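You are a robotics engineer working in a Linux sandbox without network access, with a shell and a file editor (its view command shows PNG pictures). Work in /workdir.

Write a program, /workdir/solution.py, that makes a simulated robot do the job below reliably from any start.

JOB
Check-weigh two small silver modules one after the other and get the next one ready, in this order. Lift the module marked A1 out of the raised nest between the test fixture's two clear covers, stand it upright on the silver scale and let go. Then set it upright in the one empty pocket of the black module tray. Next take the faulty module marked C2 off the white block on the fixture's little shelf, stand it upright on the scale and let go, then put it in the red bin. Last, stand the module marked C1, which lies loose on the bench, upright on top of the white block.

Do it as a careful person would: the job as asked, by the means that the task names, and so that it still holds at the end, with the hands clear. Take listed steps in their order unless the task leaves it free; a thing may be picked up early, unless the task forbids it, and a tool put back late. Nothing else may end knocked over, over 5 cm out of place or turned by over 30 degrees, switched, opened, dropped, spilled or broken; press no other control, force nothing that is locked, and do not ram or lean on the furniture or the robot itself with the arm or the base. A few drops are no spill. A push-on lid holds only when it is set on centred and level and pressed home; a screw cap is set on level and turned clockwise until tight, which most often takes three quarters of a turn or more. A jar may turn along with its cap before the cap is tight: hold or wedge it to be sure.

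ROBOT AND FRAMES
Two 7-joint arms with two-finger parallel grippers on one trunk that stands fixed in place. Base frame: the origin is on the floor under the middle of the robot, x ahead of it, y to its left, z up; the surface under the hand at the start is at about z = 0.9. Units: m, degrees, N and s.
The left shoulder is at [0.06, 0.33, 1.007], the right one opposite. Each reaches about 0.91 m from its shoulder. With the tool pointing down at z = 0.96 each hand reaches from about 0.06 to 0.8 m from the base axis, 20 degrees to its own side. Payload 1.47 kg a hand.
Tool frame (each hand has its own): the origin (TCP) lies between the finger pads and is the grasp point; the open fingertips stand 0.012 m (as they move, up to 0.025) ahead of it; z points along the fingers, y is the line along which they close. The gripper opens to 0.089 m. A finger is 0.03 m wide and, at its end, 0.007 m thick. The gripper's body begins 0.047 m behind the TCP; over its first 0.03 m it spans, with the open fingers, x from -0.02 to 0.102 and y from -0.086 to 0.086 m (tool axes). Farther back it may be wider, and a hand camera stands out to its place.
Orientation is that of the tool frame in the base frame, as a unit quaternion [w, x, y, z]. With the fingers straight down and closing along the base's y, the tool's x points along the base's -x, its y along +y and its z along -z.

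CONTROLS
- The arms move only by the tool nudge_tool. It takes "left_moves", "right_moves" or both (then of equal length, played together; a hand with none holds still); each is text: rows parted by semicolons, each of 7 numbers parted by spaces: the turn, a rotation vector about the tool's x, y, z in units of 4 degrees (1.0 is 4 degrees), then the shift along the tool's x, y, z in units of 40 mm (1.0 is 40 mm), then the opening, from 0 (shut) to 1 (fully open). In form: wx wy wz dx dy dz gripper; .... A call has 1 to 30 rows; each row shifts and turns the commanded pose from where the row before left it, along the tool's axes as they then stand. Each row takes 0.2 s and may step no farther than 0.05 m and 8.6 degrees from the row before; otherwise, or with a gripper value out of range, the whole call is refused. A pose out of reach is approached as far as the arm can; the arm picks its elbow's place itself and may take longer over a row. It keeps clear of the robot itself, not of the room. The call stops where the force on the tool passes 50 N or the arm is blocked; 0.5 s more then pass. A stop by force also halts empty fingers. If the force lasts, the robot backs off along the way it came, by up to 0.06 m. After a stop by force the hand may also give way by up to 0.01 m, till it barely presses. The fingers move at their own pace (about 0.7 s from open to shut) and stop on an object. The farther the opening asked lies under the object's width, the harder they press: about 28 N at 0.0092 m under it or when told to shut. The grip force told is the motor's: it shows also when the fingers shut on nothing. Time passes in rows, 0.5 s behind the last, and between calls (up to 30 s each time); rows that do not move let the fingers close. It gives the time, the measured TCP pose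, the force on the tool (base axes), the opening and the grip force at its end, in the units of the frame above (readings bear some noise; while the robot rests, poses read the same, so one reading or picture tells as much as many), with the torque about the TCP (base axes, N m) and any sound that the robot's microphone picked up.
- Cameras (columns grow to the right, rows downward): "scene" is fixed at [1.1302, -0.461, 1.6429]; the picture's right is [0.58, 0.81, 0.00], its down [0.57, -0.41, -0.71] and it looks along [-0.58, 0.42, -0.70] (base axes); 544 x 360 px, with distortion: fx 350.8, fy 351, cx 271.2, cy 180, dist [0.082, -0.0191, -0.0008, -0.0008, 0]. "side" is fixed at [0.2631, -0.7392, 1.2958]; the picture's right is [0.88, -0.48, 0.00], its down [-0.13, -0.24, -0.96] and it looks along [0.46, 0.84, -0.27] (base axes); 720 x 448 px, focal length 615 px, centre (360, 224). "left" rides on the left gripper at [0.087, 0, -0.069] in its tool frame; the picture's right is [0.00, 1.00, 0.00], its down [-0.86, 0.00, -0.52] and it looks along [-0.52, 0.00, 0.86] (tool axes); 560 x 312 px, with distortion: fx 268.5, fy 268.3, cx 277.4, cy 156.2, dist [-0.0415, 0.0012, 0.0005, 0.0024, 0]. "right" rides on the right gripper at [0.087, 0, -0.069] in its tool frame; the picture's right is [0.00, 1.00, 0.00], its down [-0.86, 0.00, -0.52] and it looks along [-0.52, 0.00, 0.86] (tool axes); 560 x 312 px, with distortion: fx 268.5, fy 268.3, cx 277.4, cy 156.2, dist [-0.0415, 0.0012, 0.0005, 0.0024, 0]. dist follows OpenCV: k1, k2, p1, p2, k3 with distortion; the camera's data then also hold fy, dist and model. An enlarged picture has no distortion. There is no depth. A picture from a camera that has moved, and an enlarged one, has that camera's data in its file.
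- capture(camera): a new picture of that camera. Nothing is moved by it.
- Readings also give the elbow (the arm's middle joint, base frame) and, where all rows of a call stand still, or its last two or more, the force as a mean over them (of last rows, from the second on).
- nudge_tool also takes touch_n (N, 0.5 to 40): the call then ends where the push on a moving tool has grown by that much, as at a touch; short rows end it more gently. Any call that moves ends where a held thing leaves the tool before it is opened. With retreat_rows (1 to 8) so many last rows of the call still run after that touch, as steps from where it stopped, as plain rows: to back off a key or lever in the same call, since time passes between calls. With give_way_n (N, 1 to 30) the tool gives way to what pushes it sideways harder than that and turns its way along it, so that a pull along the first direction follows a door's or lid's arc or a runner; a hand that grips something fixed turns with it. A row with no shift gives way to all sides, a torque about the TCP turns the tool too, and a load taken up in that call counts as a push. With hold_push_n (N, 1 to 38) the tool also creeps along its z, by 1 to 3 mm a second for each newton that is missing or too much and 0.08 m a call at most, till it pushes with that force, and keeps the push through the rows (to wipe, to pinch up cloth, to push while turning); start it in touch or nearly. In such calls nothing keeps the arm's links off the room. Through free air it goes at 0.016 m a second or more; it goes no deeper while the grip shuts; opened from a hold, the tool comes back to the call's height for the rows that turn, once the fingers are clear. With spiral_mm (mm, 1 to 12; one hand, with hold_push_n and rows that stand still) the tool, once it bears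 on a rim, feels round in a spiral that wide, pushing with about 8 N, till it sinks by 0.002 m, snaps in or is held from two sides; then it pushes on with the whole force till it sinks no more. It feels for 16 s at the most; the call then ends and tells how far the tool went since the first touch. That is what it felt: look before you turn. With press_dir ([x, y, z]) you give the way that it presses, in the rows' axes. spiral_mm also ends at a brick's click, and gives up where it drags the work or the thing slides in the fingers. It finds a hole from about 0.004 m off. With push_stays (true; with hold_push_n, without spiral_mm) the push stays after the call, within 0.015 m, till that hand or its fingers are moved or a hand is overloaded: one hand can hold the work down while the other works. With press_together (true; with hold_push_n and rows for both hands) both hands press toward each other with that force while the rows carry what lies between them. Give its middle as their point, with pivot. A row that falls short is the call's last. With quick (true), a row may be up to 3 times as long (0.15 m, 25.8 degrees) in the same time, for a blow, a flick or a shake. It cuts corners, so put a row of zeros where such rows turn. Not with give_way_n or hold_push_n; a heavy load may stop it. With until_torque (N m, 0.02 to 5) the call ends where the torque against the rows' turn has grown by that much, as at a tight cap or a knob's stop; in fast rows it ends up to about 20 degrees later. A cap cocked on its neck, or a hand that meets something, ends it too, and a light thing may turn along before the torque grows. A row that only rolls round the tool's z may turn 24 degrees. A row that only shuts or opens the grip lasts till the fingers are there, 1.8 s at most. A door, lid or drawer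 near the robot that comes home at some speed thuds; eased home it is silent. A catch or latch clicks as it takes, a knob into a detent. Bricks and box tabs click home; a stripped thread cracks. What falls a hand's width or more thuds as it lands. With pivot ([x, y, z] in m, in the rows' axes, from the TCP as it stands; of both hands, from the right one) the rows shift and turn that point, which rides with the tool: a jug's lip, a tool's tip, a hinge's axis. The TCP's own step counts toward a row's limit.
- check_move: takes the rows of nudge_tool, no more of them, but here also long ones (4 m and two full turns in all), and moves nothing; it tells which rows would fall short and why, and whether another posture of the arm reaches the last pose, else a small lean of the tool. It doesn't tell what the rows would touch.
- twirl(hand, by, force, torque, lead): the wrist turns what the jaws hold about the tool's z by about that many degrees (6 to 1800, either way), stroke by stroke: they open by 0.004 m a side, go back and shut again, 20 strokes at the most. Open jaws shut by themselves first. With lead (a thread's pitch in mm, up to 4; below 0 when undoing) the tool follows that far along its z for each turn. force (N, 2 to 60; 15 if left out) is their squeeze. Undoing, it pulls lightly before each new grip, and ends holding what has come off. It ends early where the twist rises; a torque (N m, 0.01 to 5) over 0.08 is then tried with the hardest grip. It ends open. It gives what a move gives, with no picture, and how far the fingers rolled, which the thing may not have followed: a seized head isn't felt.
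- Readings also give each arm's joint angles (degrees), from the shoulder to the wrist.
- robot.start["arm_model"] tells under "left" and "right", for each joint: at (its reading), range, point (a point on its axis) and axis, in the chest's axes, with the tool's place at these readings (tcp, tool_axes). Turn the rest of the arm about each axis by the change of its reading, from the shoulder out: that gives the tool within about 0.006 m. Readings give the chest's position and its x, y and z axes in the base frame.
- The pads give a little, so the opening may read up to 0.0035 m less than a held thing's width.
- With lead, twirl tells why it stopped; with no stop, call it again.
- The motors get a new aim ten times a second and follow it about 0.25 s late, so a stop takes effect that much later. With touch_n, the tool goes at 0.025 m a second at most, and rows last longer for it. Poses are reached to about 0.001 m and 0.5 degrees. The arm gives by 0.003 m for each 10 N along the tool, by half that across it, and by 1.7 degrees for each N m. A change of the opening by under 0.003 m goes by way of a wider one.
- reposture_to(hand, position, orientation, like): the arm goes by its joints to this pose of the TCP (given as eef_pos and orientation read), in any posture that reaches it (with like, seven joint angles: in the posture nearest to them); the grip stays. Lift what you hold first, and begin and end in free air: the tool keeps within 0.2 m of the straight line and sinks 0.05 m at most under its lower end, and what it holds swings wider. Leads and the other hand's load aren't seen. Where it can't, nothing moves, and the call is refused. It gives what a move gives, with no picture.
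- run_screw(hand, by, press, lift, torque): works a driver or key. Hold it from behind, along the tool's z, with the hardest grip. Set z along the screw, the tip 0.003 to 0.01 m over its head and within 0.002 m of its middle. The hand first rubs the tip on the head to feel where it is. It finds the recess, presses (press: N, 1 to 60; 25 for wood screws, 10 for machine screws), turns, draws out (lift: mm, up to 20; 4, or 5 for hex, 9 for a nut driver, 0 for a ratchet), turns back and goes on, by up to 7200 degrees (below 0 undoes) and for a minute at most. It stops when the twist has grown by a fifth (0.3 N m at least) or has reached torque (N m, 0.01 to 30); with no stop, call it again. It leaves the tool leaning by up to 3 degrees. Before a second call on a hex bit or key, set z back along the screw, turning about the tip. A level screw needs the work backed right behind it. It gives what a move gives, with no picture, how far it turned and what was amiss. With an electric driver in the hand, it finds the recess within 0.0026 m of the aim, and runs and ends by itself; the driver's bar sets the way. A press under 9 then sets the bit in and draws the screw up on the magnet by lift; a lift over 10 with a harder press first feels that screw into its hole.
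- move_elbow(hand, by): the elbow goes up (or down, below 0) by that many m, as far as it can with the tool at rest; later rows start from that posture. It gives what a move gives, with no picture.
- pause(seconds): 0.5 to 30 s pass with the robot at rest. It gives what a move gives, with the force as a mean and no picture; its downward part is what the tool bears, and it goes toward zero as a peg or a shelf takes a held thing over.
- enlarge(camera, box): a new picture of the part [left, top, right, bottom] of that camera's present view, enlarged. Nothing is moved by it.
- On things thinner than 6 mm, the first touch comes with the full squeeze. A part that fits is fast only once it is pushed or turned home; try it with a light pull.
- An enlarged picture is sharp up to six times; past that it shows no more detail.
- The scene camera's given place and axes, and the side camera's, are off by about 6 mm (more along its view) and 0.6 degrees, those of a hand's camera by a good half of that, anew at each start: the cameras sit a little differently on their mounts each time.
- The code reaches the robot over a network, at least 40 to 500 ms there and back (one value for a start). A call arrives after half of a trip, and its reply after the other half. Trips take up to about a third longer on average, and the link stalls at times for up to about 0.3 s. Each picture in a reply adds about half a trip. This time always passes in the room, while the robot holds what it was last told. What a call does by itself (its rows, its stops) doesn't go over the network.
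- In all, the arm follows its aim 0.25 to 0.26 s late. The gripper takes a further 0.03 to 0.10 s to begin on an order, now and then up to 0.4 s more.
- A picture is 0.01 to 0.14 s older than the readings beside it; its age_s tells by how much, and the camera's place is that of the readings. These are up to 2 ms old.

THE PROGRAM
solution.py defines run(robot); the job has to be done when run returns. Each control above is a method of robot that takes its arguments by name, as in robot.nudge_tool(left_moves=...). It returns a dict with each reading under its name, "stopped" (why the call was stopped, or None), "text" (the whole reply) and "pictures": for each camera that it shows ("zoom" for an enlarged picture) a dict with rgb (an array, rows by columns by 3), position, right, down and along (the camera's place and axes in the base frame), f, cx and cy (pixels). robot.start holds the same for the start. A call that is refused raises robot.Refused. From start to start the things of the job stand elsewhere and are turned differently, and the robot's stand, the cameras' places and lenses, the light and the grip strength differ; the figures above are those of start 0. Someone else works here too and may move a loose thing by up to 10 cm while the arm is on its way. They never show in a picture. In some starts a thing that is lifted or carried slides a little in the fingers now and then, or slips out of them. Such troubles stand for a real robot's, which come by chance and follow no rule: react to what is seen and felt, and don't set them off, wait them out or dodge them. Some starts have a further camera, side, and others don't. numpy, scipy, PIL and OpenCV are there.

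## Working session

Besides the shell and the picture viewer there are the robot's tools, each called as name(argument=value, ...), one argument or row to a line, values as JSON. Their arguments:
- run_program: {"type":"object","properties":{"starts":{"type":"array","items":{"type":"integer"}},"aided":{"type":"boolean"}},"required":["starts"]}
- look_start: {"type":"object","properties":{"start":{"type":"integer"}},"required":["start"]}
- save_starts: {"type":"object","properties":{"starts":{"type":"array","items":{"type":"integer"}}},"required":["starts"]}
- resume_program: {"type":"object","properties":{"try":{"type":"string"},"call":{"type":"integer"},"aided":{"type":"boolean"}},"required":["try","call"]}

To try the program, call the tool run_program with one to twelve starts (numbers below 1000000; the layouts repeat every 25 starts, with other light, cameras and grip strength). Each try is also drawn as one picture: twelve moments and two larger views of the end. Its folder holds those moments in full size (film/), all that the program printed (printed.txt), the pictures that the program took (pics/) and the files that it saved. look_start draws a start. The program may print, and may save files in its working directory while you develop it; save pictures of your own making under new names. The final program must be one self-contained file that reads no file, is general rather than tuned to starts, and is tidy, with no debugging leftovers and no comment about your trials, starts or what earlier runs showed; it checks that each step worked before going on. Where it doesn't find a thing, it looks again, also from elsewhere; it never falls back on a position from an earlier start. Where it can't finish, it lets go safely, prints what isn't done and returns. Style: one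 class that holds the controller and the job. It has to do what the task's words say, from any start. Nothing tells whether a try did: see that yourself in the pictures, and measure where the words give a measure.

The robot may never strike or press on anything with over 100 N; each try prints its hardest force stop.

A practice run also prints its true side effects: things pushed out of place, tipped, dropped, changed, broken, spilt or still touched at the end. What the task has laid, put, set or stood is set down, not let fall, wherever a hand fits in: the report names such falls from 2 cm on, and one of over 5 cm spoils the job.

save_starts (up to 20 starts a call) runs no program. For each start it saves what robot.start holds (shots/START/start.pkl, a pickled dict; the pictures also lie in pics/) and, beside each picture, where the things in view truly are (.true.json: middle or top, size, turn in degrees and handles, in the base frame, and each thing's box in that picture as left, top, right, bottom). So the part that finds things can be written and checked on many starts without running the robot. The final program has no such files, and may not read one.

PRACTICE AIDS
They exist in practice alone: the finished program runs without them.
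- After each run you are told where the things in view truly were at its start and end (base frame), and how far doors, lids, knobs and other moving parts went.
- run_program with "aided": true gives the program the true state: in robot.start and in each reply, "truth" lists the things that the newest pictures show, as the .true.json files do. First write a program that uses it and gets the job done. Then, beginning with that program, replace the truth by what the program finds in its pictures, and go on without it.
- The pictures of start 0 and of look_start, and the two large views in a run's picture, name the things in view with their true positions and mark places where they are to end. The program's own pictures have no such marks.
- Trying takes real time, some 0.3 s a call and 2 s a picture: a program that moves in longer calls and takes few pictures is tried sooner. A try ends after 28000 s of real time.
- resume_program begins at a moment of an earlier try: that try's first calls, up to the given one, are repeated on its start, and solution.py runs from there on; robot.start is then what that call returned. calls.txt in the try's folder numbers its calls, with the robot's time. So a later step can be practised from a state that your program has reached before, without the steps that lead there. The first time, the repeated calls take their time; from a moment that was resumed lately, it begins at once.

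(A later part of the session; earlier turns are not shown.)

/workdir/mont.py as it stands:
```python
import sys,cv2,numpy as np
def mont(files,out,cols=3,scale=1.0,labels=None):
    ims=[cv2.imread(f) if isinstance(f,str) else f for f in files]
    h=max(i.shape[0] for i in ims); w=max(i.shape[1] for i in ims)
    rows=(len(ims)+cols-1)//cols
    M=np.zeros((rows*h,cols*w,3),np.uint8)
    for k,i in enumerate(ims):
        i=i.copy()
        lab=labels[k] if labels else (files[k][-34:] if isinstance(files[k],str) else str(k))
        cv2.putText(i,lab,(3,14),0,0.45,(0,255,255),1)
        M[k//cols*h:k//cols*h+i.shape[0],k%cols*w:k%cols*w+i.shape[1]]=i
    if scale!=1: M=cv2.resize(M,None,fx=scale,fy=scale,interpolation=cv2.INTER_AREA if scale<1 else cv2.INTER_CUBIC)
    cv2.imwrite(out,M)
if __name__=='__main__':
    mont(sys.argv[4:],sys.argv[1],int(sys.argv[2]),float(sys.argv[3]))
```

run_program(
  starts=[0],
  aided=true,
)

```text
start 0: the program ran to its end; ended at 17 s after 23 calls; force stops 0; side effects: none; picture: runs/003_start0/film.png
truly, at the start (base frame, m): small silver module middle [0.898, -0.229, 0.96], turned 90.0 degrees; bench scale pan top [0.588, -0.05, 0.919], turned -90.0 degrees; corner tray pocket top [0.71, 0.118, 0.904], turned -90.0 degrees; small silver module middle [0.699, -0.079, 0.987], turned 90.0 degrees; red reject bin top [0.422, 0.347, 0.902], turned -91.0 degrees; small silver module middle [0.634, -0.23, 0.915], turned 82.0 degrees; white setting block middle [0.699, -0.079, 0.964], turned 90.0 degrees; bench scale tare button middle [0.484, -0.105, 0.919], slid to -0.0 (shut 0.0, open 0.002); bench scale middle [0.57, -0.05, 0.91], turned -90.0 degrees; red reject bin middle [0.422, 0.347, 0.927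], turned -91.0 degrees
truly, at the end (base frame, m): small silver module middle [0.898, -0.229, 0.96], turned 90.0 degrees; bench scale pan top [0.588, -0.05, 0.919], turned -90.0 degrees; corner tray pocket top [0.71, 0.118, 0.904], turned -90.0 degrees; small silver module middle [0.699, -0.079, 0.987], turned 90.0 degrees; red reject bin top [0.422, 0.347, 0.902], turned -91.0 degrees; small silver module middle [0.634, -0.23, 0.915], turned 82.0 degrees; white setting block middle [0.699, -0.079, 0.964], turned 90.0 degrees; green earth wire middle [0.932, -0.266, 0.958]; programming cover middle [0.887, -0.332, 0.933], turned to -0.0 degrees (shut 0.0, open 100.0); insulation test cover middle [0.885, -0.126, 0.932], turned to -0.0 degrees (shut 0.0, open 100.0); insulation test pin bed middle [0.885, -0.132, 0.911], slid to -0.0 (shut 0.0, open 0.002); programming pin bed middle [0.885, -0.332, 0.911], slid to -0.0 (shut 0.0, open 0.002); test probe middle [0.974, -0.229, 0.941], slid to -0.0 (shut 0.0, open 0.012); small flanged bush middle [0.845, -0.405, 0.915], turned 90.0 degrees; small white cube middle [0.74, -0.428, 0.909], turned 94.0 degrees; white spacer middle [0.838, -0.433, 0.905], turned 98.0 degrees
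truly, parts that move: bench scale tare button slides from 0 (shut) to 2 (open) mm: -0 at the start, -0 to -0 on the way, -0 at the end; right clamp lever turns from 0 (shut) to 59 (open) degrees: -0 at the start, -0 to -0 on the way, -0 at the end; insulation test cover turns from 0 (shut) to 100 (open) degrees: -0 at the start, -0 to -0 on the way, -0 at the end; right clamp bar turns from -3 (shut) to 90 (open) degrees: -1 at the start, -1 to -1 on the way, -1 at the end; programming cover turns from 0 (shut) to 100 (open) degrees: -0 at the start, -0 to -0 on the way, -0 at the end; test probe slides from 0 (shut) to 12 (open) mm: -0 at the start, -0 to -0 on the way, -0 at the end; left clamp lever turns from 0 (shut) to 59 (open) degrees: -0 at the start, -0 to -0 on the way, -0 at the end; insulation test pin bed slides from 0 (shut) to 2 (open) mm: -0 at the start, -0 to -0 on the way, -0 at the end
0
left_joint angles: [34.2, -8.5, 0.6, 80.5, 0.1, 108.1, -145.0]
left_elbow: [0.0663, 0.3283, 1.3046]
right_eef_pos: [0.4516, -0.2498, 1.2021]
right_orientation: [-0.001, 0.0, 1.0, 0.001]
right_contact_force: [0.5, -0.3, -0.2]
right_wrist_torque: [0.03, 0.03, 0.02]
right_opening: 0.0887
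right_grip_force: 0.0
right_joint angles: [62.7, -13.5, -41.6, 87.7, -9.1, 102.4, -160.1]
right_elbow: [0.0776, -0.3732, 1.3013]
right joints allow a turn about the tool's z of: [340.0, -60.0]
chest position: [-0.0, 0.0, 1.0071]
chest axes: [[1.0, 0.0, -0.0001], [0.0, 1.0, -0.0001], [0.0001, 0.0001, 1.0]]
dict_keys(['stopped', 'text', 'clock', 'left_eef_pos', 'left_orientation', 'left_contact_force', 'left_wrist_torque', 'left_opening', 'left_grip_force', 'left_joint angles', 'left_elbow', 'right_eef_pos', 'right_orientation', 'right_contact_force', 'right_wrist_torque', 'right_opening', 'right_grip_force', 'right_joint angles', 'right_elbow', "right joints allow a turn about the tool's z of", 'chest position', 'chest axes', 'truth', 'pictures']) dict_keys([])
right hand would fall short: row 3 (row 3: the arm would meet the robot's body; short by 0.001 m and 22.0 degrees; another posture of the arm reaches the last pose)
every row is in reach
move right [ 0.45 -0.25  1.2 ] err [-1.5 -0.3 -2.7] 0.1 stop None F [0.3, -0.2, -0.4] op 0.0887 j [48.2, -12.4, -30.1, 89.7, -6.3, 101.1, -72.6] t 6.8
move right [ 0.5  -0.25  1.2 ] err [0.5 0.2 0.4] 0.2 stop None F [0.1, 0.9, 0.0] op 0.0887 j [38.4, -0.1, -28.0, 78.1, -0.1, 101.9, 10.3] t 9.9
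30 right hand would fall short: row 3 (row 3: the arm is stretched; short by 0.038 m and 2.0 degrees; no clear posture reaches the last pose from here; it does with the tool turned by [0.0, -30.0, 0.0] degrees about the base axes)
35 every row is in reach
40 every row is in reach
45 every row is in reach
50 every row is in reach
55 every row is in reach
move right [ 0.6 -0.2  1.2] err [-0.3  0.8  0.2] 0.2 stop None F [-0.7, -0.3, -0.3] op 0.0887 j [40.4, -6.2, -21.9, 96.6, -13.3, 60.1, 21.7] t 12.9
move right [ 0.8   -0.229  1.12 ] err [ 1.  -0.4  0.4] 0.3 stop None F [-0.6, 0.3, -0.1] op 0.0887 j [30.5, 26.9, -28.1, 79.8, 9.5, 31.3, 4.0] t 15.9
taken
zoom right [174, 83, 378, 197] {'position': array([ 0.8133, -0.2287,  1.2304]), 'right': array([-0.0013, -1.    ,  0.0041]), 'down': array([-9.702e-01,  3.000e-04, -2.424e-01]), 'along': array([ 0.2424, -0.0044, -0.9702]), 'f': 726.4, 'cx': 284.7, 'cy': 200.4, 'age_s': 0.025, 'rgb': (312, 560, 3)}
```

```bash
cd /workdir; ls -R runs/003_start0 | head -60; head -c 3500 runs/003_start0/printed.txt; cat runs/003_start0/calls.txt | cut -c1-150; python3 mont.py v/a.png 2 1 $(ls runs/003_start0/pics/*zoom*.png)
```

```text
runs/003_start0:
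calls.txt
film
film.png
pics
printed.txt
solution.py

runs/003_start0/film:
00_0s.png
01_0s.png
02_7s.png
03_7s.png
04_7s.png
05_13s.png
06_13s.png
07_17s.png
08_17s.png
09_17s.png
10_17s.png
11_17s.png

runs/003_start0/pics:
000_left.json
000_left.png
000_right.json
000_right.png
000_scene.json
000_scene.png
000_side.json
000_side.png
001_zoom.json
001_zoom.png
002_zoom.json
002_zoom.png
003_zoom.json
003_zoom.png
004_zoom.json
004_zoom.png
005_zoom.json
005_zoom.png
020_right.json
020_right.png
022_right.json
022_right.png
023_zoom.json
023_zoom.png
024_side.json
024_side.png
025_scene.json
025_scene.png
<class 'list'> 10
['Refused', 'start']
zoom side [485, 244, 704, 379] {'position': array([ 0.2631, -0.7392,  1.2958]), 'right': array([ 0.8769, -0.4807,  0.    ]), 'down': array([-0.1318, -0.2404, -0.9617]), 'along': array([ 0.4623,  0.8433, -0.2742]), 'f': 2023.3, 'cx': -411.0, 'cy': -63.7, 'age_s': 0.042, 'rgb': (448, 720, 3)}
zoom side [546, 281, 643, 342] {'position': array([ 0.2631, -0.7392,  1.2958]), 'right': array([ 0.8769, -0.4807,  0.    ]), 'down': array([-0.1318, -0.2404, -0.9617]), 'along': array([ 0.4623,  0.8433, -0.2742]), 'f': 4519.9, 'cx': -1362.2, 'cy': -418.6, 'age_s': 0.028, 'rgb': (448, 720, 3)}
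zoom scene [237, 268, 357, 347] {'position': array([ 1.1302, -0.461 ,  1.6429]), 'right': array([0.5828, 0.8126, 0.    ]), 'down': array([ 0.5699, -0.4087, -0.7129]), 'along': array([-0.5793,  0.4155, -0.7013]), 'f': 1602.8, 'cx': 155.0, 'cy': -395.1, 'age_s': 0.051, 'rgb': (358, 544, 3)}
zoom side [374, 359, 486, 428] {'position': array([ 0.2631, -0.7392,  1.2958]), 'right': array([ 0.8769, -0.4807,  0.    ]), 'down': array([-0.1318, -0.2404, -0.9617]), 'along': array([ 0.4623,  0.8433, -0.2742]), 'f': 3956.4, 'cx': -90.0, 'cy': -865.6, 'age_s': 0.026, 'rgb': (448, 720, 3)}
zoom side [337, 250, 477, 338] {'position': array([ 0.2631, -0.7392,  1.2958]), 'right': array([ 0.8769, -0.4807,  0.    ]), 'down': array([-0.1318, -0.2404, -0.9617]), 'along': array([ 0.4623,  0.8433, -0.2742]), 'f': 3133.1, 'cx': 120.7, 'cy': -132.4, 'age_s': 0.041, 'rgb': (448, 720, 3)}
move right [ 0.45 -0.25  1.2 ] err [1.6 0.2 2.1] 0.2 stop None F [0.5, -0.3, -0.2] op 0.0887 j [62.7, -13.5, -41.6, 87.7, -9.1, 102.4, -160.1] t 3.2
clock: 3.2
left_eef_pos: [0.3764, 0.1085, 1.2376]
left_orientation: [0.0, 0.0, 1.0, 0.0]
left_contact_force: [0.5, -1.0, 0.4]
left_wrist_torque: [-0.02, 0.02, 0.02]
left_opening: 0.0889
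left_grip_force: 0.0
left_joint angles: [34.2, -8.5, 0.6, 80.5, 0.1, 108.1, -145.0]
left_elbow: [0.0663, 0.3283, 1.3046]
right_eef_pos: [0.4516, -0.2498, 1.2021]
right_orientation: [-0.001, 0.0, 1.0, 0.001]
right_contact_force: [0.5, -0.3, -0.2]
right_wrist_torque: [0.03, 0.03, 0.02]
right_opening: 0.0887
right_grip_force: 0.0
right_joint angles: [62.7, -13.5, -41.6, 87.7, -9.1, 102.4, -160.1]
right_elbow: [0.0776, -0.3732, 1.3013]
right joints allow a turn about the tool's z of: [340.0, -60.0]
chest position: [-0.0, 0.0, 1.0071]
chest axes: [[1.0, 0.0, -0.0001], [0.0, 1.0, -0.0001], [0.0001, 0.0001, 1.0]]
dict_keys(['stopped', 'text', 'clock', 'left_eef_pos', 'left_orientation', 'left_contact_force', 'left_wrist_torque', 'left_opening', 'left_grip_force', 'left_joint angles', 'left_elbow', 'right_eef_pos', 'right_orientation', 'right_contact_force', 'right_wrist_torque', 'right_opening', 'right_grip_force', 'right_joint angles', 'right_elbow', "right joints allow a turn about the tool's z of", 'chest position', 'chest axes', 'truth', 'pictures']) dict_keys([])
right hand would fall short: row 3 (row 3: the arm would meet the robot's body; short by 0.001 m and 22.0 degrees; another posture of the arm reaches the last pose)
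every row is in reach
move right [ 0.45 -0.25  1.2 ] err [-1.5 -0.3 -2.7] 0.1 stop None F [0.3, -0.2, -0.4] op 0.0887 j [48.2, -12.4, -30.1, 89.7, -6.3, 101.1, -72.6] t 6.8
move right [ 0.5  -0.25  1.2 ] err [0.5 0.2 0.4] 0.2 stop None F [0.1, 0.9, 0.0] op 0.0887 j [38.4, -0.1, -28.0, 78.1, -0.1, 101.9, 10.3] t 9.9
30 right hand would fall short: row 3 (row 3: the arm is stretched; short by 0.038 m and 2.0 degrees; no c1 0.2 s enlarge
2 0.5 s enlarge
3 0.8 s enlarge
4 1.2 s enlarge
5 1.5 s enlarge
6 3.2 s nudge_tool
7 3.4 s check_move
8 3.6 s check_move
9 6.8 s nudge_tool
10 9.9 s nudge_tool
11 10.1 s check_move
12 10.3 s check_move
13 10.6 s check_move
14 10.8 s check_move
15 11.0 s check_move
16 11.2 s check_move
17 12.9 s nudge_tool
18 13.1 s capture
19 15.9 s nudge_tool
20 16.1 s capture
21 16.5 s enlarge
22 16.8 s capture
23 17.1 s capture
```

View /workdir/v/a.png

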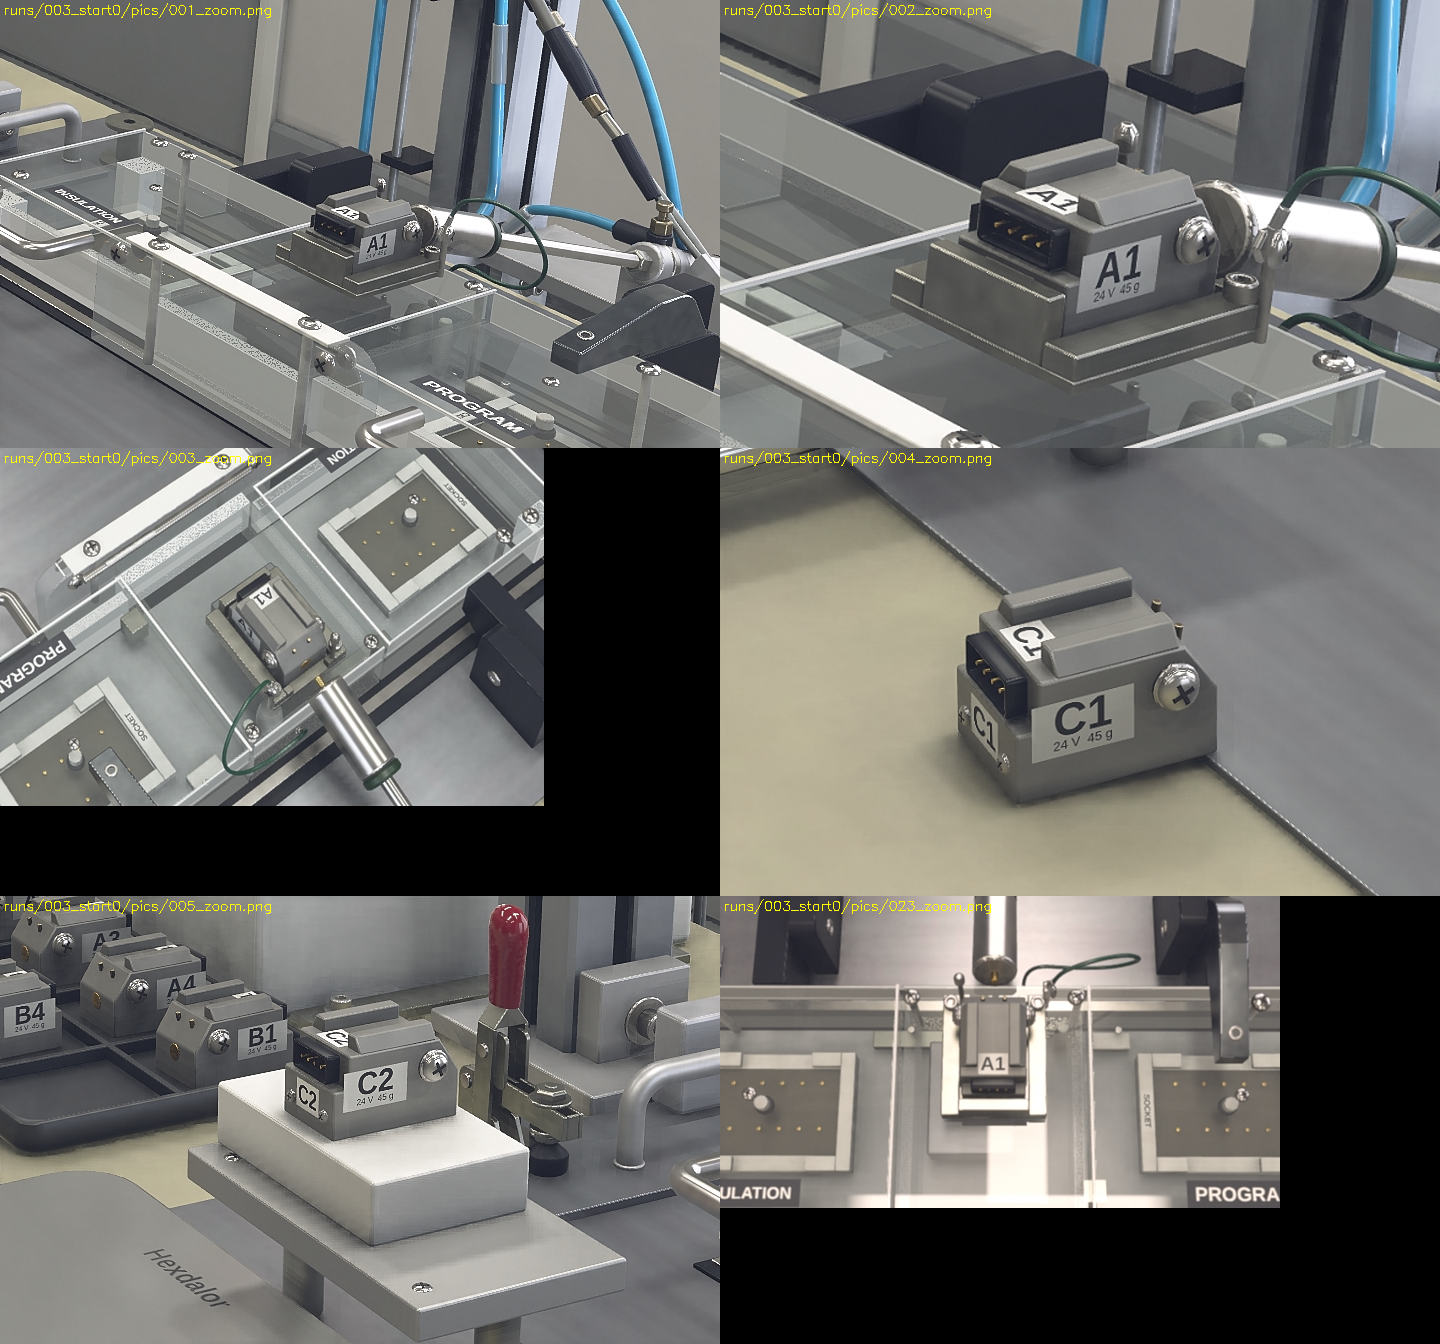

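```bash
cd /workdir; python3 mont.py v/a.png 2 1 runs/003_start0/pics/02{0,2}_right.png runs/003_start0/pics/024_side.png runs/003_start0/pics/025_scene.png
```

```text
(no output)
```

View /workdir/v/a.png

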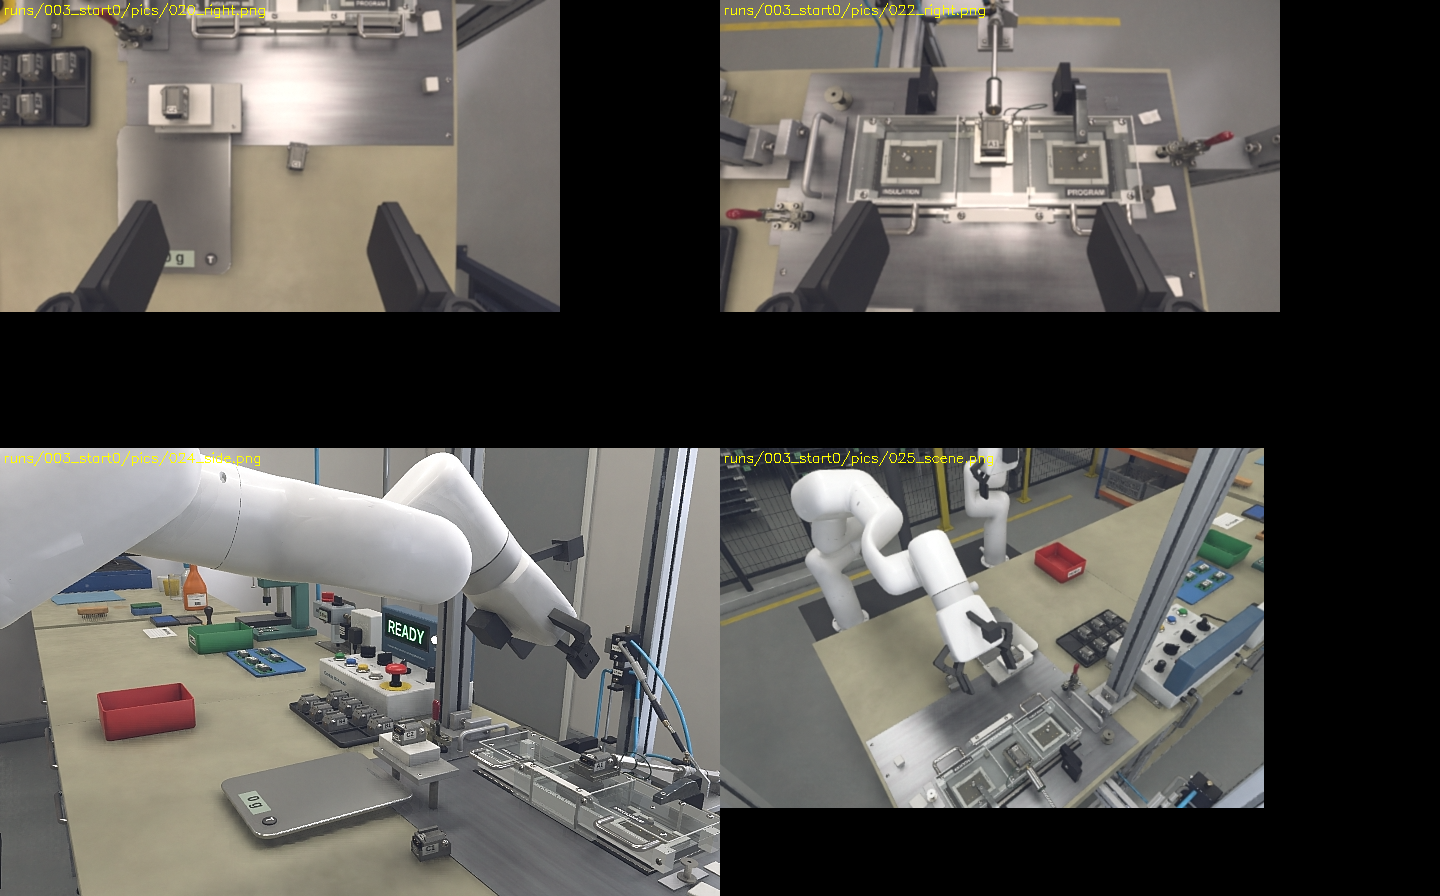

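```bash
cd /workdir; python3 mont.py v/a.png 4 0.75 shots/{1,2,3,4,5,6,7,8,9,10,11,12,13,15,16,17,18,19,20,21}/pics/000_left.png; python3 - <<'E'
import pickle
for s in range(25):
    try: d=pickle.load(open(f'/workdir/shots/{s}/start.pkl','rb'))
    except: continue
    print(s,[(c[:2],p['rgb'].shape[1],round(p['f']),p.get('model'),round(float(p.get('dist',[0])[0]),3)) for c,p in d['pictures'].items() if c in('left','right')], d['left_joint angles'][6], d['right_joint angles'][6])
E
```

```text
0 [('ri', 560, 268, 'radial', -0.042), ('le', 560, 268, 'radial', -0.042)] -145.1 -139.2
1 [('ri', 560, 268, 'radial', -0.042), ('le', 560, 268, 'radial', -0.042)] -137.5 -139.3
2 [('ri', 560, 268, 'radial', -0.042), ('le', 560, 268, 'radial', -0.042)] -143.0 -137.0
3 [('ri', 560, 268, 'radial', -0.042), ('le', 560, 268, 'radial', -0.042)] -144.3 -138.7
4 [('ri', 560, 268, 'radial', -0.042), ('le', 560, 268, 'radial', -0.042)] -141.2 131.2
5 [('ri', 560, 268, 'radial', -0.042), ('le', 560, 268, 'radial', -0.042)] -143.8 -138.1
6 [('ri', 560, 268, 'radial', -0.042), ('le', 560, 268, 'radial', -0.042)] -146.9 -138.3
7 [('ri', 560, 268, 'radial', -0.042), ('le', 560, 268, 'radial', -0.042)] -139.3 -139.9
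8 [('ri', 560, 268, 'radial', -0.042), ('le', 560, 268, 'radial', -0.042)] -141.9 -138.4
9 [('ri', 560, 268, 'radial', -0.042), ('le', 560, 268, 'radial', -0.042)] -141.2 134.2
10 [('ri', 560, 268, 'radial', -0.042), ('le', 560, 268, 'radial', -0.042)] -138.0 -138.6
11 [('ri', 560, 268, 'radial', -0.042), ('le', 560, 268, 'radial', -0.042)] -134.7 -139.4
12 [('ri', 560, 268, 'radial', -0.042), ('le', 560, 268, 'radial', -0.042)] -142.2 133.5
13 [('ri', 560, 268, 'radial', -0.042), ('le', 560, 268, 'radial', -0.042)] -142.1 -138.1
15 [('ri', 560, 268, 'radial', -0.042), ('le', 560, 268, 'radial', -0.042)] -145.0 146.0
16 [('ri', 560, 268, 'radial', -0.042), ('le', 560, 268, 'radial', -0.042)] -143.3 132.8
17 [('ri', 560, 268, 'radial', -0.042), ('le', 560, 268, 'radial', -0.042)] -133.4 148.4
18 [('ri', 560, 268, 'radial', -0.042), ('le', 560, 268, 'radial', -0.042)] -143.0 -145.2
19 [('ri', 560, 268, 'radial', -0.042), ('le', 560, 268, 'radial', -0.042)] -142.9 134.2
20 [('ri', 560, 268, 'radial', -0.042), ('le', 560, 268, 'radial', -0.042)] -140.6 -138.9
21 [('ri', 560, 268, 'radial', -0.042), ('le', 560, 268, 'radial', -0.042)] -136.1 135.7
22 [('ri', 560, 268, 'radial', -0.042), ('le', 560, 268, 'radial', -0.042)] -139.6 -140.8
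23 [('ri', 560, 268, 'radial', -0.042), ('le', 560, 268, 'radial', -0.042)] -144.0 138.2
24 [('ri', 560, 268, 'radial', -0.042), ('le', 560, 268, 'radial', -0.042)] -138.7 -139.5
```

View /workdir/v/a.png

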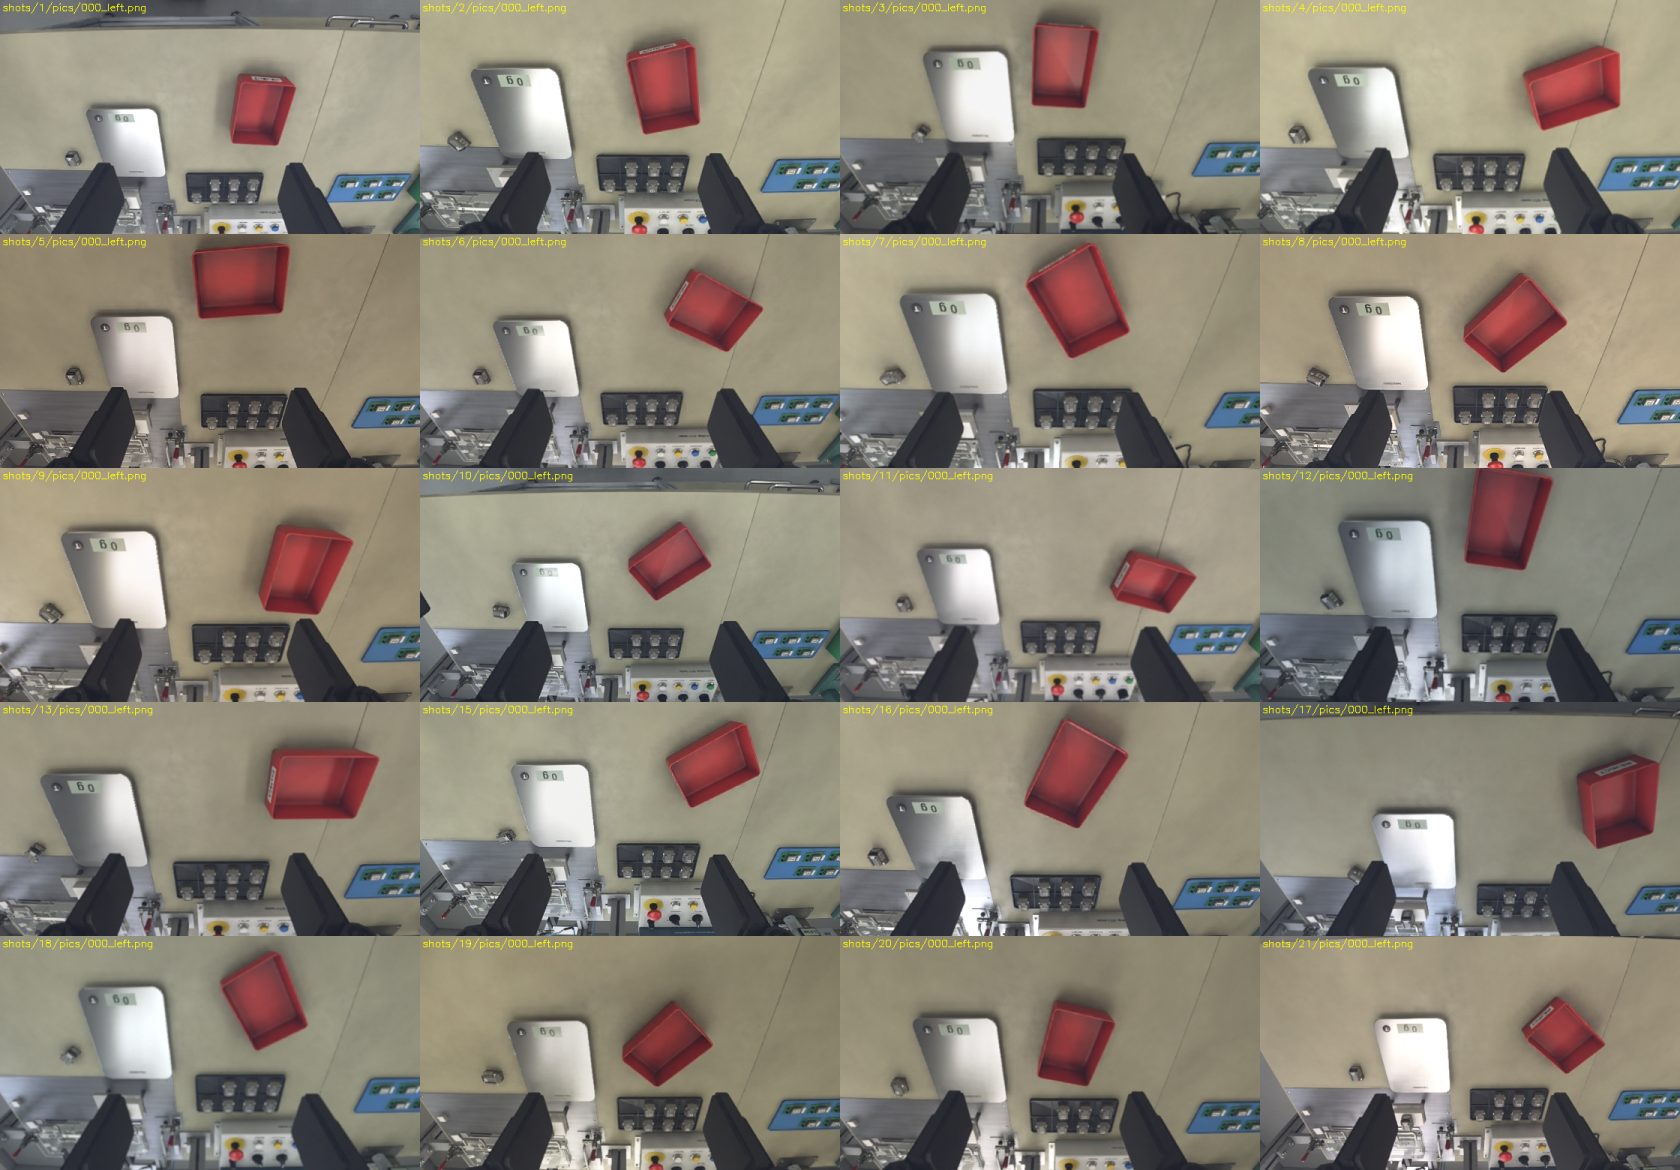

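```bash
cd /workdir; cat > dev/base.py <<'E'
import numpy as np, cv2, pickle, time
from scipy.spatial.transform import Rotation as Rot
np.set_printoptions(precision=4,suppress=True,linewidth=200)
def quat_R(q): return Rot.from_quat([q[1],q[2],q[3],q[0]]).as_matrix()
def Rz(a): return Rot.from_euler('z',a,degrees=True).as_matrix()
def tool_R(yaw,tilt):
    return Rz(yaw)@Rot.from_euler('y',-tilt,degrees=True).as_matrix()@np.diag([1.,-1,-1])
SH={'left':np.array([.06,.33,1.007]),'right':np.array([.06,-.33,1.007])}
def stretch(h,p,R):
    w=np.array(p)-0.1497*R[:,2]-0.097*R[:,2]-SH[h]
    a=w@R[:,2]; r=np.linalg.norm(w-a*R[:,2])
    return np.hypot(a,r-0.076)
UP=np.array([0,0,1.])
class Base:
    def __init__(s,robot):
        s.r=robot; s.last=robot.start; s.grip={'left':1.,'right':1.}; s.n=0; s.verbose=True
    def pose(s,h): return np.array(s.last[h+'_eef_pos']),quat_R(s.last[h+'_orientation'])
    def rows(s,p,R,p1,R1,g,step=0.04,ang=8.):
        rv=Rot.from_matrix(R.T@R1).as_rotvec()
        n=max(1,int(np.ceil(max(np.linalg.norm(p1-p)/step,np.degrees(np.linalg.norm(rv))/ang))))
        out=[];d=(p1-p)/n;dR=Rot.from_rotvec(rv/n).as_matrix()
        for i in range(n):
            out.append(list(np.degrees(rv/n)/4)+list(R.T@d/0.04)+[g]);R=R@dR
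        return out
    def txt(s,rows): return '; '.join(' '.join('%.5f'%v for v in r) for r in rows)
    def move(s,h,p1,R1=None,g=None,step=0.04,ang=8.,still=1,**kw):
        p,R=s.pose(h)
        if R1 is None:R1=R
        if g is not None:s.grip[h]=min(1,g/0.089)
        rows=s.rows(p,R,np.array(p1,float),R1,s.grip[h],step,ang)+[[0]*6+[s.grip[h]]]*still
        for i in range(0,len(rows),30):
            s.last=s.r.nudge_tool(**{h+'_moves':s.txt(rows[i:i+30])},**kw)
            if s.last['stopped']:break
        p,R=s.pose(h)
        if s.verbose or s.last['stopped']: print('move',h,np.round(p1,4),'err',np.round((p-p1)*1000,1),round(np.degrees(Rot.from_matrix(R.T@R1).magnitude()),1),'stop',s.last['stopped'],'F',s.last[h+'_contact_force'],'op',s.last[h+'_opening'],s.last[h+'_grip_force'],'j',np.round(s.last[h+'_joint angles']).astype(int),'t',s.last['clock'],[ (k,v) for k,v in s.last.items() if 'sound' in k])
        return s.last
    def hand(s,h,g):
        s.grip[h]=min(1,g/0.089)
        s.last=s.r.nudge_tool(**{h+'_moves':s.txt([[0]*6+[s.grip[h]]]*2)})
        print('hand',h,g,'op',s.last[h+'_opening'],s.last[h+'_grip_force'],'F',s.last[h+'_contact_force'],'T',s.last[h+'_wrist_torque'],s.pose(h)[0])
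    def park(s,h):
        sg=1 if h=='left' else -1
        return s.move(h,[0.36,sg*0.42,1.22],tool_R(0,25))
    def unwind(s,h):
        sg=1 if h=='left' else -1
        j7=s.last[h+'_joint angles'][6]
        mid=90*np.sign(j7)*sg
        s.move(h,[0.36,sg*0.36,1.22],tool_R(mid,0),still=0)
        s.park(h)
    def save(s,name,pic,**extra):
        pic=dict(pic); pic.update(extra)
        pickle.dump(pic,open(name+'.pkl','wb'))
    def cam(s,h):
        p,R=s.pose(h)
        return dict(position=p+R@[0.087,0,-0.069],right=R@[0,1,0],down=R@[-0.857,0,-0.515],along=R@[-0.515,0,0.857],f=268.5,cx=277.4,cy=156.2,rgb=np.zeros((312,560)))
    def zoom(s,cam,P,rad,name=None):
        pic=s.cam(cam) if cam in SH else s.r.start['pictures'][cam]
        d=np.array(P)-pic['position']; z=d@pic['along']
        u=pic['cx']+pic['f']*(d@pic['right'])/z; v=pic['cy']+pic['f']*(d@pic['down'])/z
        r=pic['f']*rad/z
        H,W=pic['rgb'].shape[:2]
        box=[int(max(0,u-r*W/H)),int(max(0,v-r)),int(min(W,u+r*W/H)),int(min(H,v+r))]
        o=s.r.enlarge(camera=cam,box=box)
        z=o['pictures']['zoom']
        if name and cam in SH: s.save(name,z,pose=s.pose(cam),opening=s.last[cam+'_opening'],truth=o.get('truth'),hand=cam)
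        return o
    def shot(s,h,name):
        o=s.r.capture(camera=h)
        s.save(name,o['pictures'][h],pose=s.pose(h),opening=s.last[h+'_opening'],truth=o.get('truth'),hand=h)
        return o
    def look(s,h,P,yaw,tilt,dist,**kw):
        R=tool_R(yaw,tilt)
        return s.move(h,np.array(P)-dist*(R@[-0.515,0,0.857])-R@[0.087,0,-0.069],R,**kw)
E
cat > dev/e2.py <<'E'
def run(robot):
    b=Base(robot)
    T=robot.start['truth']
    mods=[np.array(t['centre']) for t in T if t['name']=='small silver module']
    A,C2,C1=mods[:3]
    get=lambda n,k:[np.array(t[k]) for t in T if t['name']==n and k in t][0]
    pan=get('bench scale pan','top'); pocket=get('corner tray pocket','top'); bin_=get('red reject bin','top')
    b.unwind('right'); b.unwind('left')
    h='right'
    b.shot(h,'f_open')
    # touch tests
    for tilt,g in ((0,0.032),(0,0.05),(20,0.032),(45,0.032),(45,0.05)):
        b.move(h,[0.42,-0.33,0.95],tool_R(0,tilt),g=g)
        b.move(h,[0.42,-0.33,0.90],step=0.002,touch_n=2)
        print('TOUCH',tilt,g,b.pose(h)[0],b.last['text'][:300])
        b.move(h,[0.42,-0.33,0.95])
        b.move(h,[0.42,-0.33,0.95])
    b.move(h,[0.42,-0.33,1.1],tool_R(0,31))
    for g in (0.0,0.03,0.05,0.07,0.089):
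        b.hand(h,g); b.shot(h,'f_%03d'%(g*1000))
    k=0
    for yaw,tilt,d in ((0,31,.17),(0,5,.19),(0,55,.2),(60,5,.19),(-60,5,.19),(110,0,.19),(-110,0,.19),(-110,50,.2),(90,55,.2)):
        b.look(h,C1,yaw,tilt,d)
        b.shot(h,'c1_full%d'%k); b.zoom(h,C1,0.03,'c1_%d'%k); k+=1
    b.move(h,[0.5,-0.25,1.2],tool_R(0,31))
    b.look(h,C2,0,31,.2); b.shot(h,'c2_full'); b.zoom(h,C2,0.05,'c2_z')
    b.look(h,pan,0,31,.35); b.shot(h,'scale_full')
    b.look(h,A,0,45,.3); b.shot(h,'a1_full0')
    b.look(h,A,0,45,.19); b.shot(h,'a1_full1'); b.zoom(h,A,0.04,'a1_z1')
    b.look(h,A,25,55,.19); b.shot(h,'a1_full2'); b.zoom(h,A,0.04,'a1_z2')
    b.look(h,A,-25,55,.19); b.shot(h,'a1_full3'); b.zoom(h,A,0.04,'a1_z3')
    b.move(h,[0.5,-0.25,1.2],tool_R(0,31)); b.park(h)
    h='left'
    b.look(h,pocket+[0.03,0.08,0],0,31,.28); b.shot(h,'tray_full')
    b.look(h,pocket,0,31,.2); b.zoom(h,pocket,0.06,'tray_z')
    b.look(h,bin_,0,31,.3); b.shot(h,'bin_full')
E
cat dev/base.py dev/e2.py > solution.py
```

```text
(no output)
```

run_program(
  starts=[21],
  aided=true,
)

```text
start 21: the program crashed; ended at 105 s after 74 calls; force stops 0; side effects: none; picture: runs/004_start21/film.png
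truly, at the start (base frame, m): small silver module middle [0.848, -0.229, 0.96], turned 90.0 degrees; bench scale pan top [0.51, -0.05, 0.918], turned -90.0 degrees; corner tray pocket top [0.632, 0.117, 0.904], turned -90.0 degrees; small silver module middle [0.649, -0.08, 0.987], turned 90.0 degrees; red reject bin top [0.425, 0.3, 0.902], turned 140.0 degrees; small silver module middle [0.542, -0.22, 0.914], turned 90.0 degrees; white setting block middle [0.649, -0.08, 0.964], turned 90.0 degrees; bench scale tare button middle [0.406, -0.105, 0.919], slid to -0.0 (shut 0.0, open 0.002); bench scale middle [0.492, -0.05, 0.909], turned -90.0 degrees; red reject bin middle [0.425, 0.3, 0.927], turned 140.0 degrees
truly, at the end (base frame, m): small silver module middle [0.848, -0.229, 0.96], turned 90.0 degrees; bench scale pan top [0.51, -0.05, 0.918], turned -90.0 degrees; corner tray pocket top [0.632, 0.117, 0.904], turned -90.0 degrees; small silver module middle [0.649, -0.08, 0.987], turned 90.0 degrees; red reject bin top [0.425, 0.3, 0.902], turned 140.0 degrees; small silver module middle [0.542, -0.22, 0.914], turned 90.0 degrees; white setting block middle [0.649, -0.08, 0.964], turned 90.0 degrees; bench scale tare button middle [0.406, -0.105, 0.919], slid to -0.0 (shut 0.0, open 0.002); bench scale middle [0.492, -0.05, 0.909], turned -90.0 degrees; small white cube middle [0.69, -0.428, 0.909], turned 94.0 degrees; programming cover middle [0.837, -0.332, 0.933], turned to -0.0 degrees (shut 0.0, open 100.0); insulation test cover middle [0.835, -0.127, 0.932], turned to -0.0 degrees (shut 0.0, open 100.0); small flanged bush middle [0.795, -0.405, 0.915], turned 90.0 degrees; red reject bin middle [0.425, 0.3, 0.927], turned 140.0 degrees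; right clamp bar middle [0.765, -0.004, 0.917], turned to -1.0 degrees (shut -3.0, open 90.0); white spacer middle [0.788, -0.433, 0.905], turned 98.0 degrees
truly, parts that move: bench scale tare button slides from 0 (shut) to 2 (open) mm: -0 at the start, -0 to -0 on the way, -0 at the end; programming cover turns from 0 (shut) to 100 (open) degrees: -0 at the start, -0 to -0 on the way, -0 at the end; right clamp bar turns from -3 (shut) to 90 (open) degrees: -1 at the start, -1 to -1 on the way, -1 at the end; insulation test cover turns from 0 (shut) to 100 (open) degrees: -0 at the start, -0 to -0 on the way, -0 at the end; right clamp lever turns from 0 (shut) to 59 (open) degrees: -0 at the start, -0 to -0 on the way, -0 at the end
 91.2 []
move right [ 0.5653 -0.156   0.9921] err [-27.  -69.9  13.5] 49.7 stop None F [0.8, 1.2, 0.8] op 0.089 0.0 j [ -33   97  136   98  -91  139 -175] t 92.9 []
move right [ 0.542  -0.2947  0.9858] err [-2.5 40.2 21.1] 92.7 stop stopped in row 9 (right hand): the arm was blocked (forearm on something outside); the commanded pose is now the measured one F [-0.1, -0.3, 0.3] op 0.089 0.1 j [ -33  100  141   80  -77  139 -124] t 96.1 []
move right [ 0.5  -0.25  1.2 ] err [  39.1   -2.8 -183. ] 173.4 stop stopped in row 3 (right hand): the arm was blocked; the commanded pose is now the measured one F [0.6, -0.3, 0.6] op 0.089 0.1 j [ -34  100  142   81  -75  136 -118] t 98.1 []
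move right [ 0.61  -0.08   1.083] err [ -70.1 -164.8  -56.9] 168.3 stop stopped in row 3 (right hand): the arm was blocked (forearm on something outside); the commanded pose is now the measured one F [0.0, -0.8, 0.1] op 0.089 0.1 j [ -35  100  142   83  -74  134 -112] t 99.2 []
move right [ 0.471 -0.05   1.164] err [  67.4 -188.3 -131. ] 165.7 stop stopped in row 2 (right hand): the arm was blocked; the commanded pose is now the measured one F [-0.7, -0.3, 1.0] op 0.089 0.1 j [ -35  100  142   84  -73  132 -109] t 101.0 []
move right [ 0.7627 -0.229   1.1407] err [-212.9   -6.8  -98.3] 155.4 stop stopped in row 3 (right hand): the arm was blocked; the commanded pose is now the measured one F [-0.1, 0.6, 0.5] op 0.089 0.1 j [ -36  100  142   84  -73  128 -103] t 102.7 []
move right [ 0.7893 -0.229   1.034 ] err [-233.6   -4.2   13.8] 151.5 stop stopped in row 2 (right hand): the arm was blocked (forearm on something outside); the commanded pose is now the measured one F [-0.5, 0.8, 0.4] op 0.089 0.0 j [ -37  100  142   85  -73  126 -100] t 104.1 []
Traceback (most recent call last):
  File "solution.py", line 102, in run
    b.look(h,A,0,45,.19); b.shot(h,'a1_full1'); b.zoom(h,A,0.04,'a1_z1')
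                                                ~~~~~~^^^^^^^^^^^^^^^^^^
  File "solution.py", line 63, in zoom
    o=s.r.enlarge(camera=cam,box=box)
Refused: 391 is not a number from 0 to 312
```

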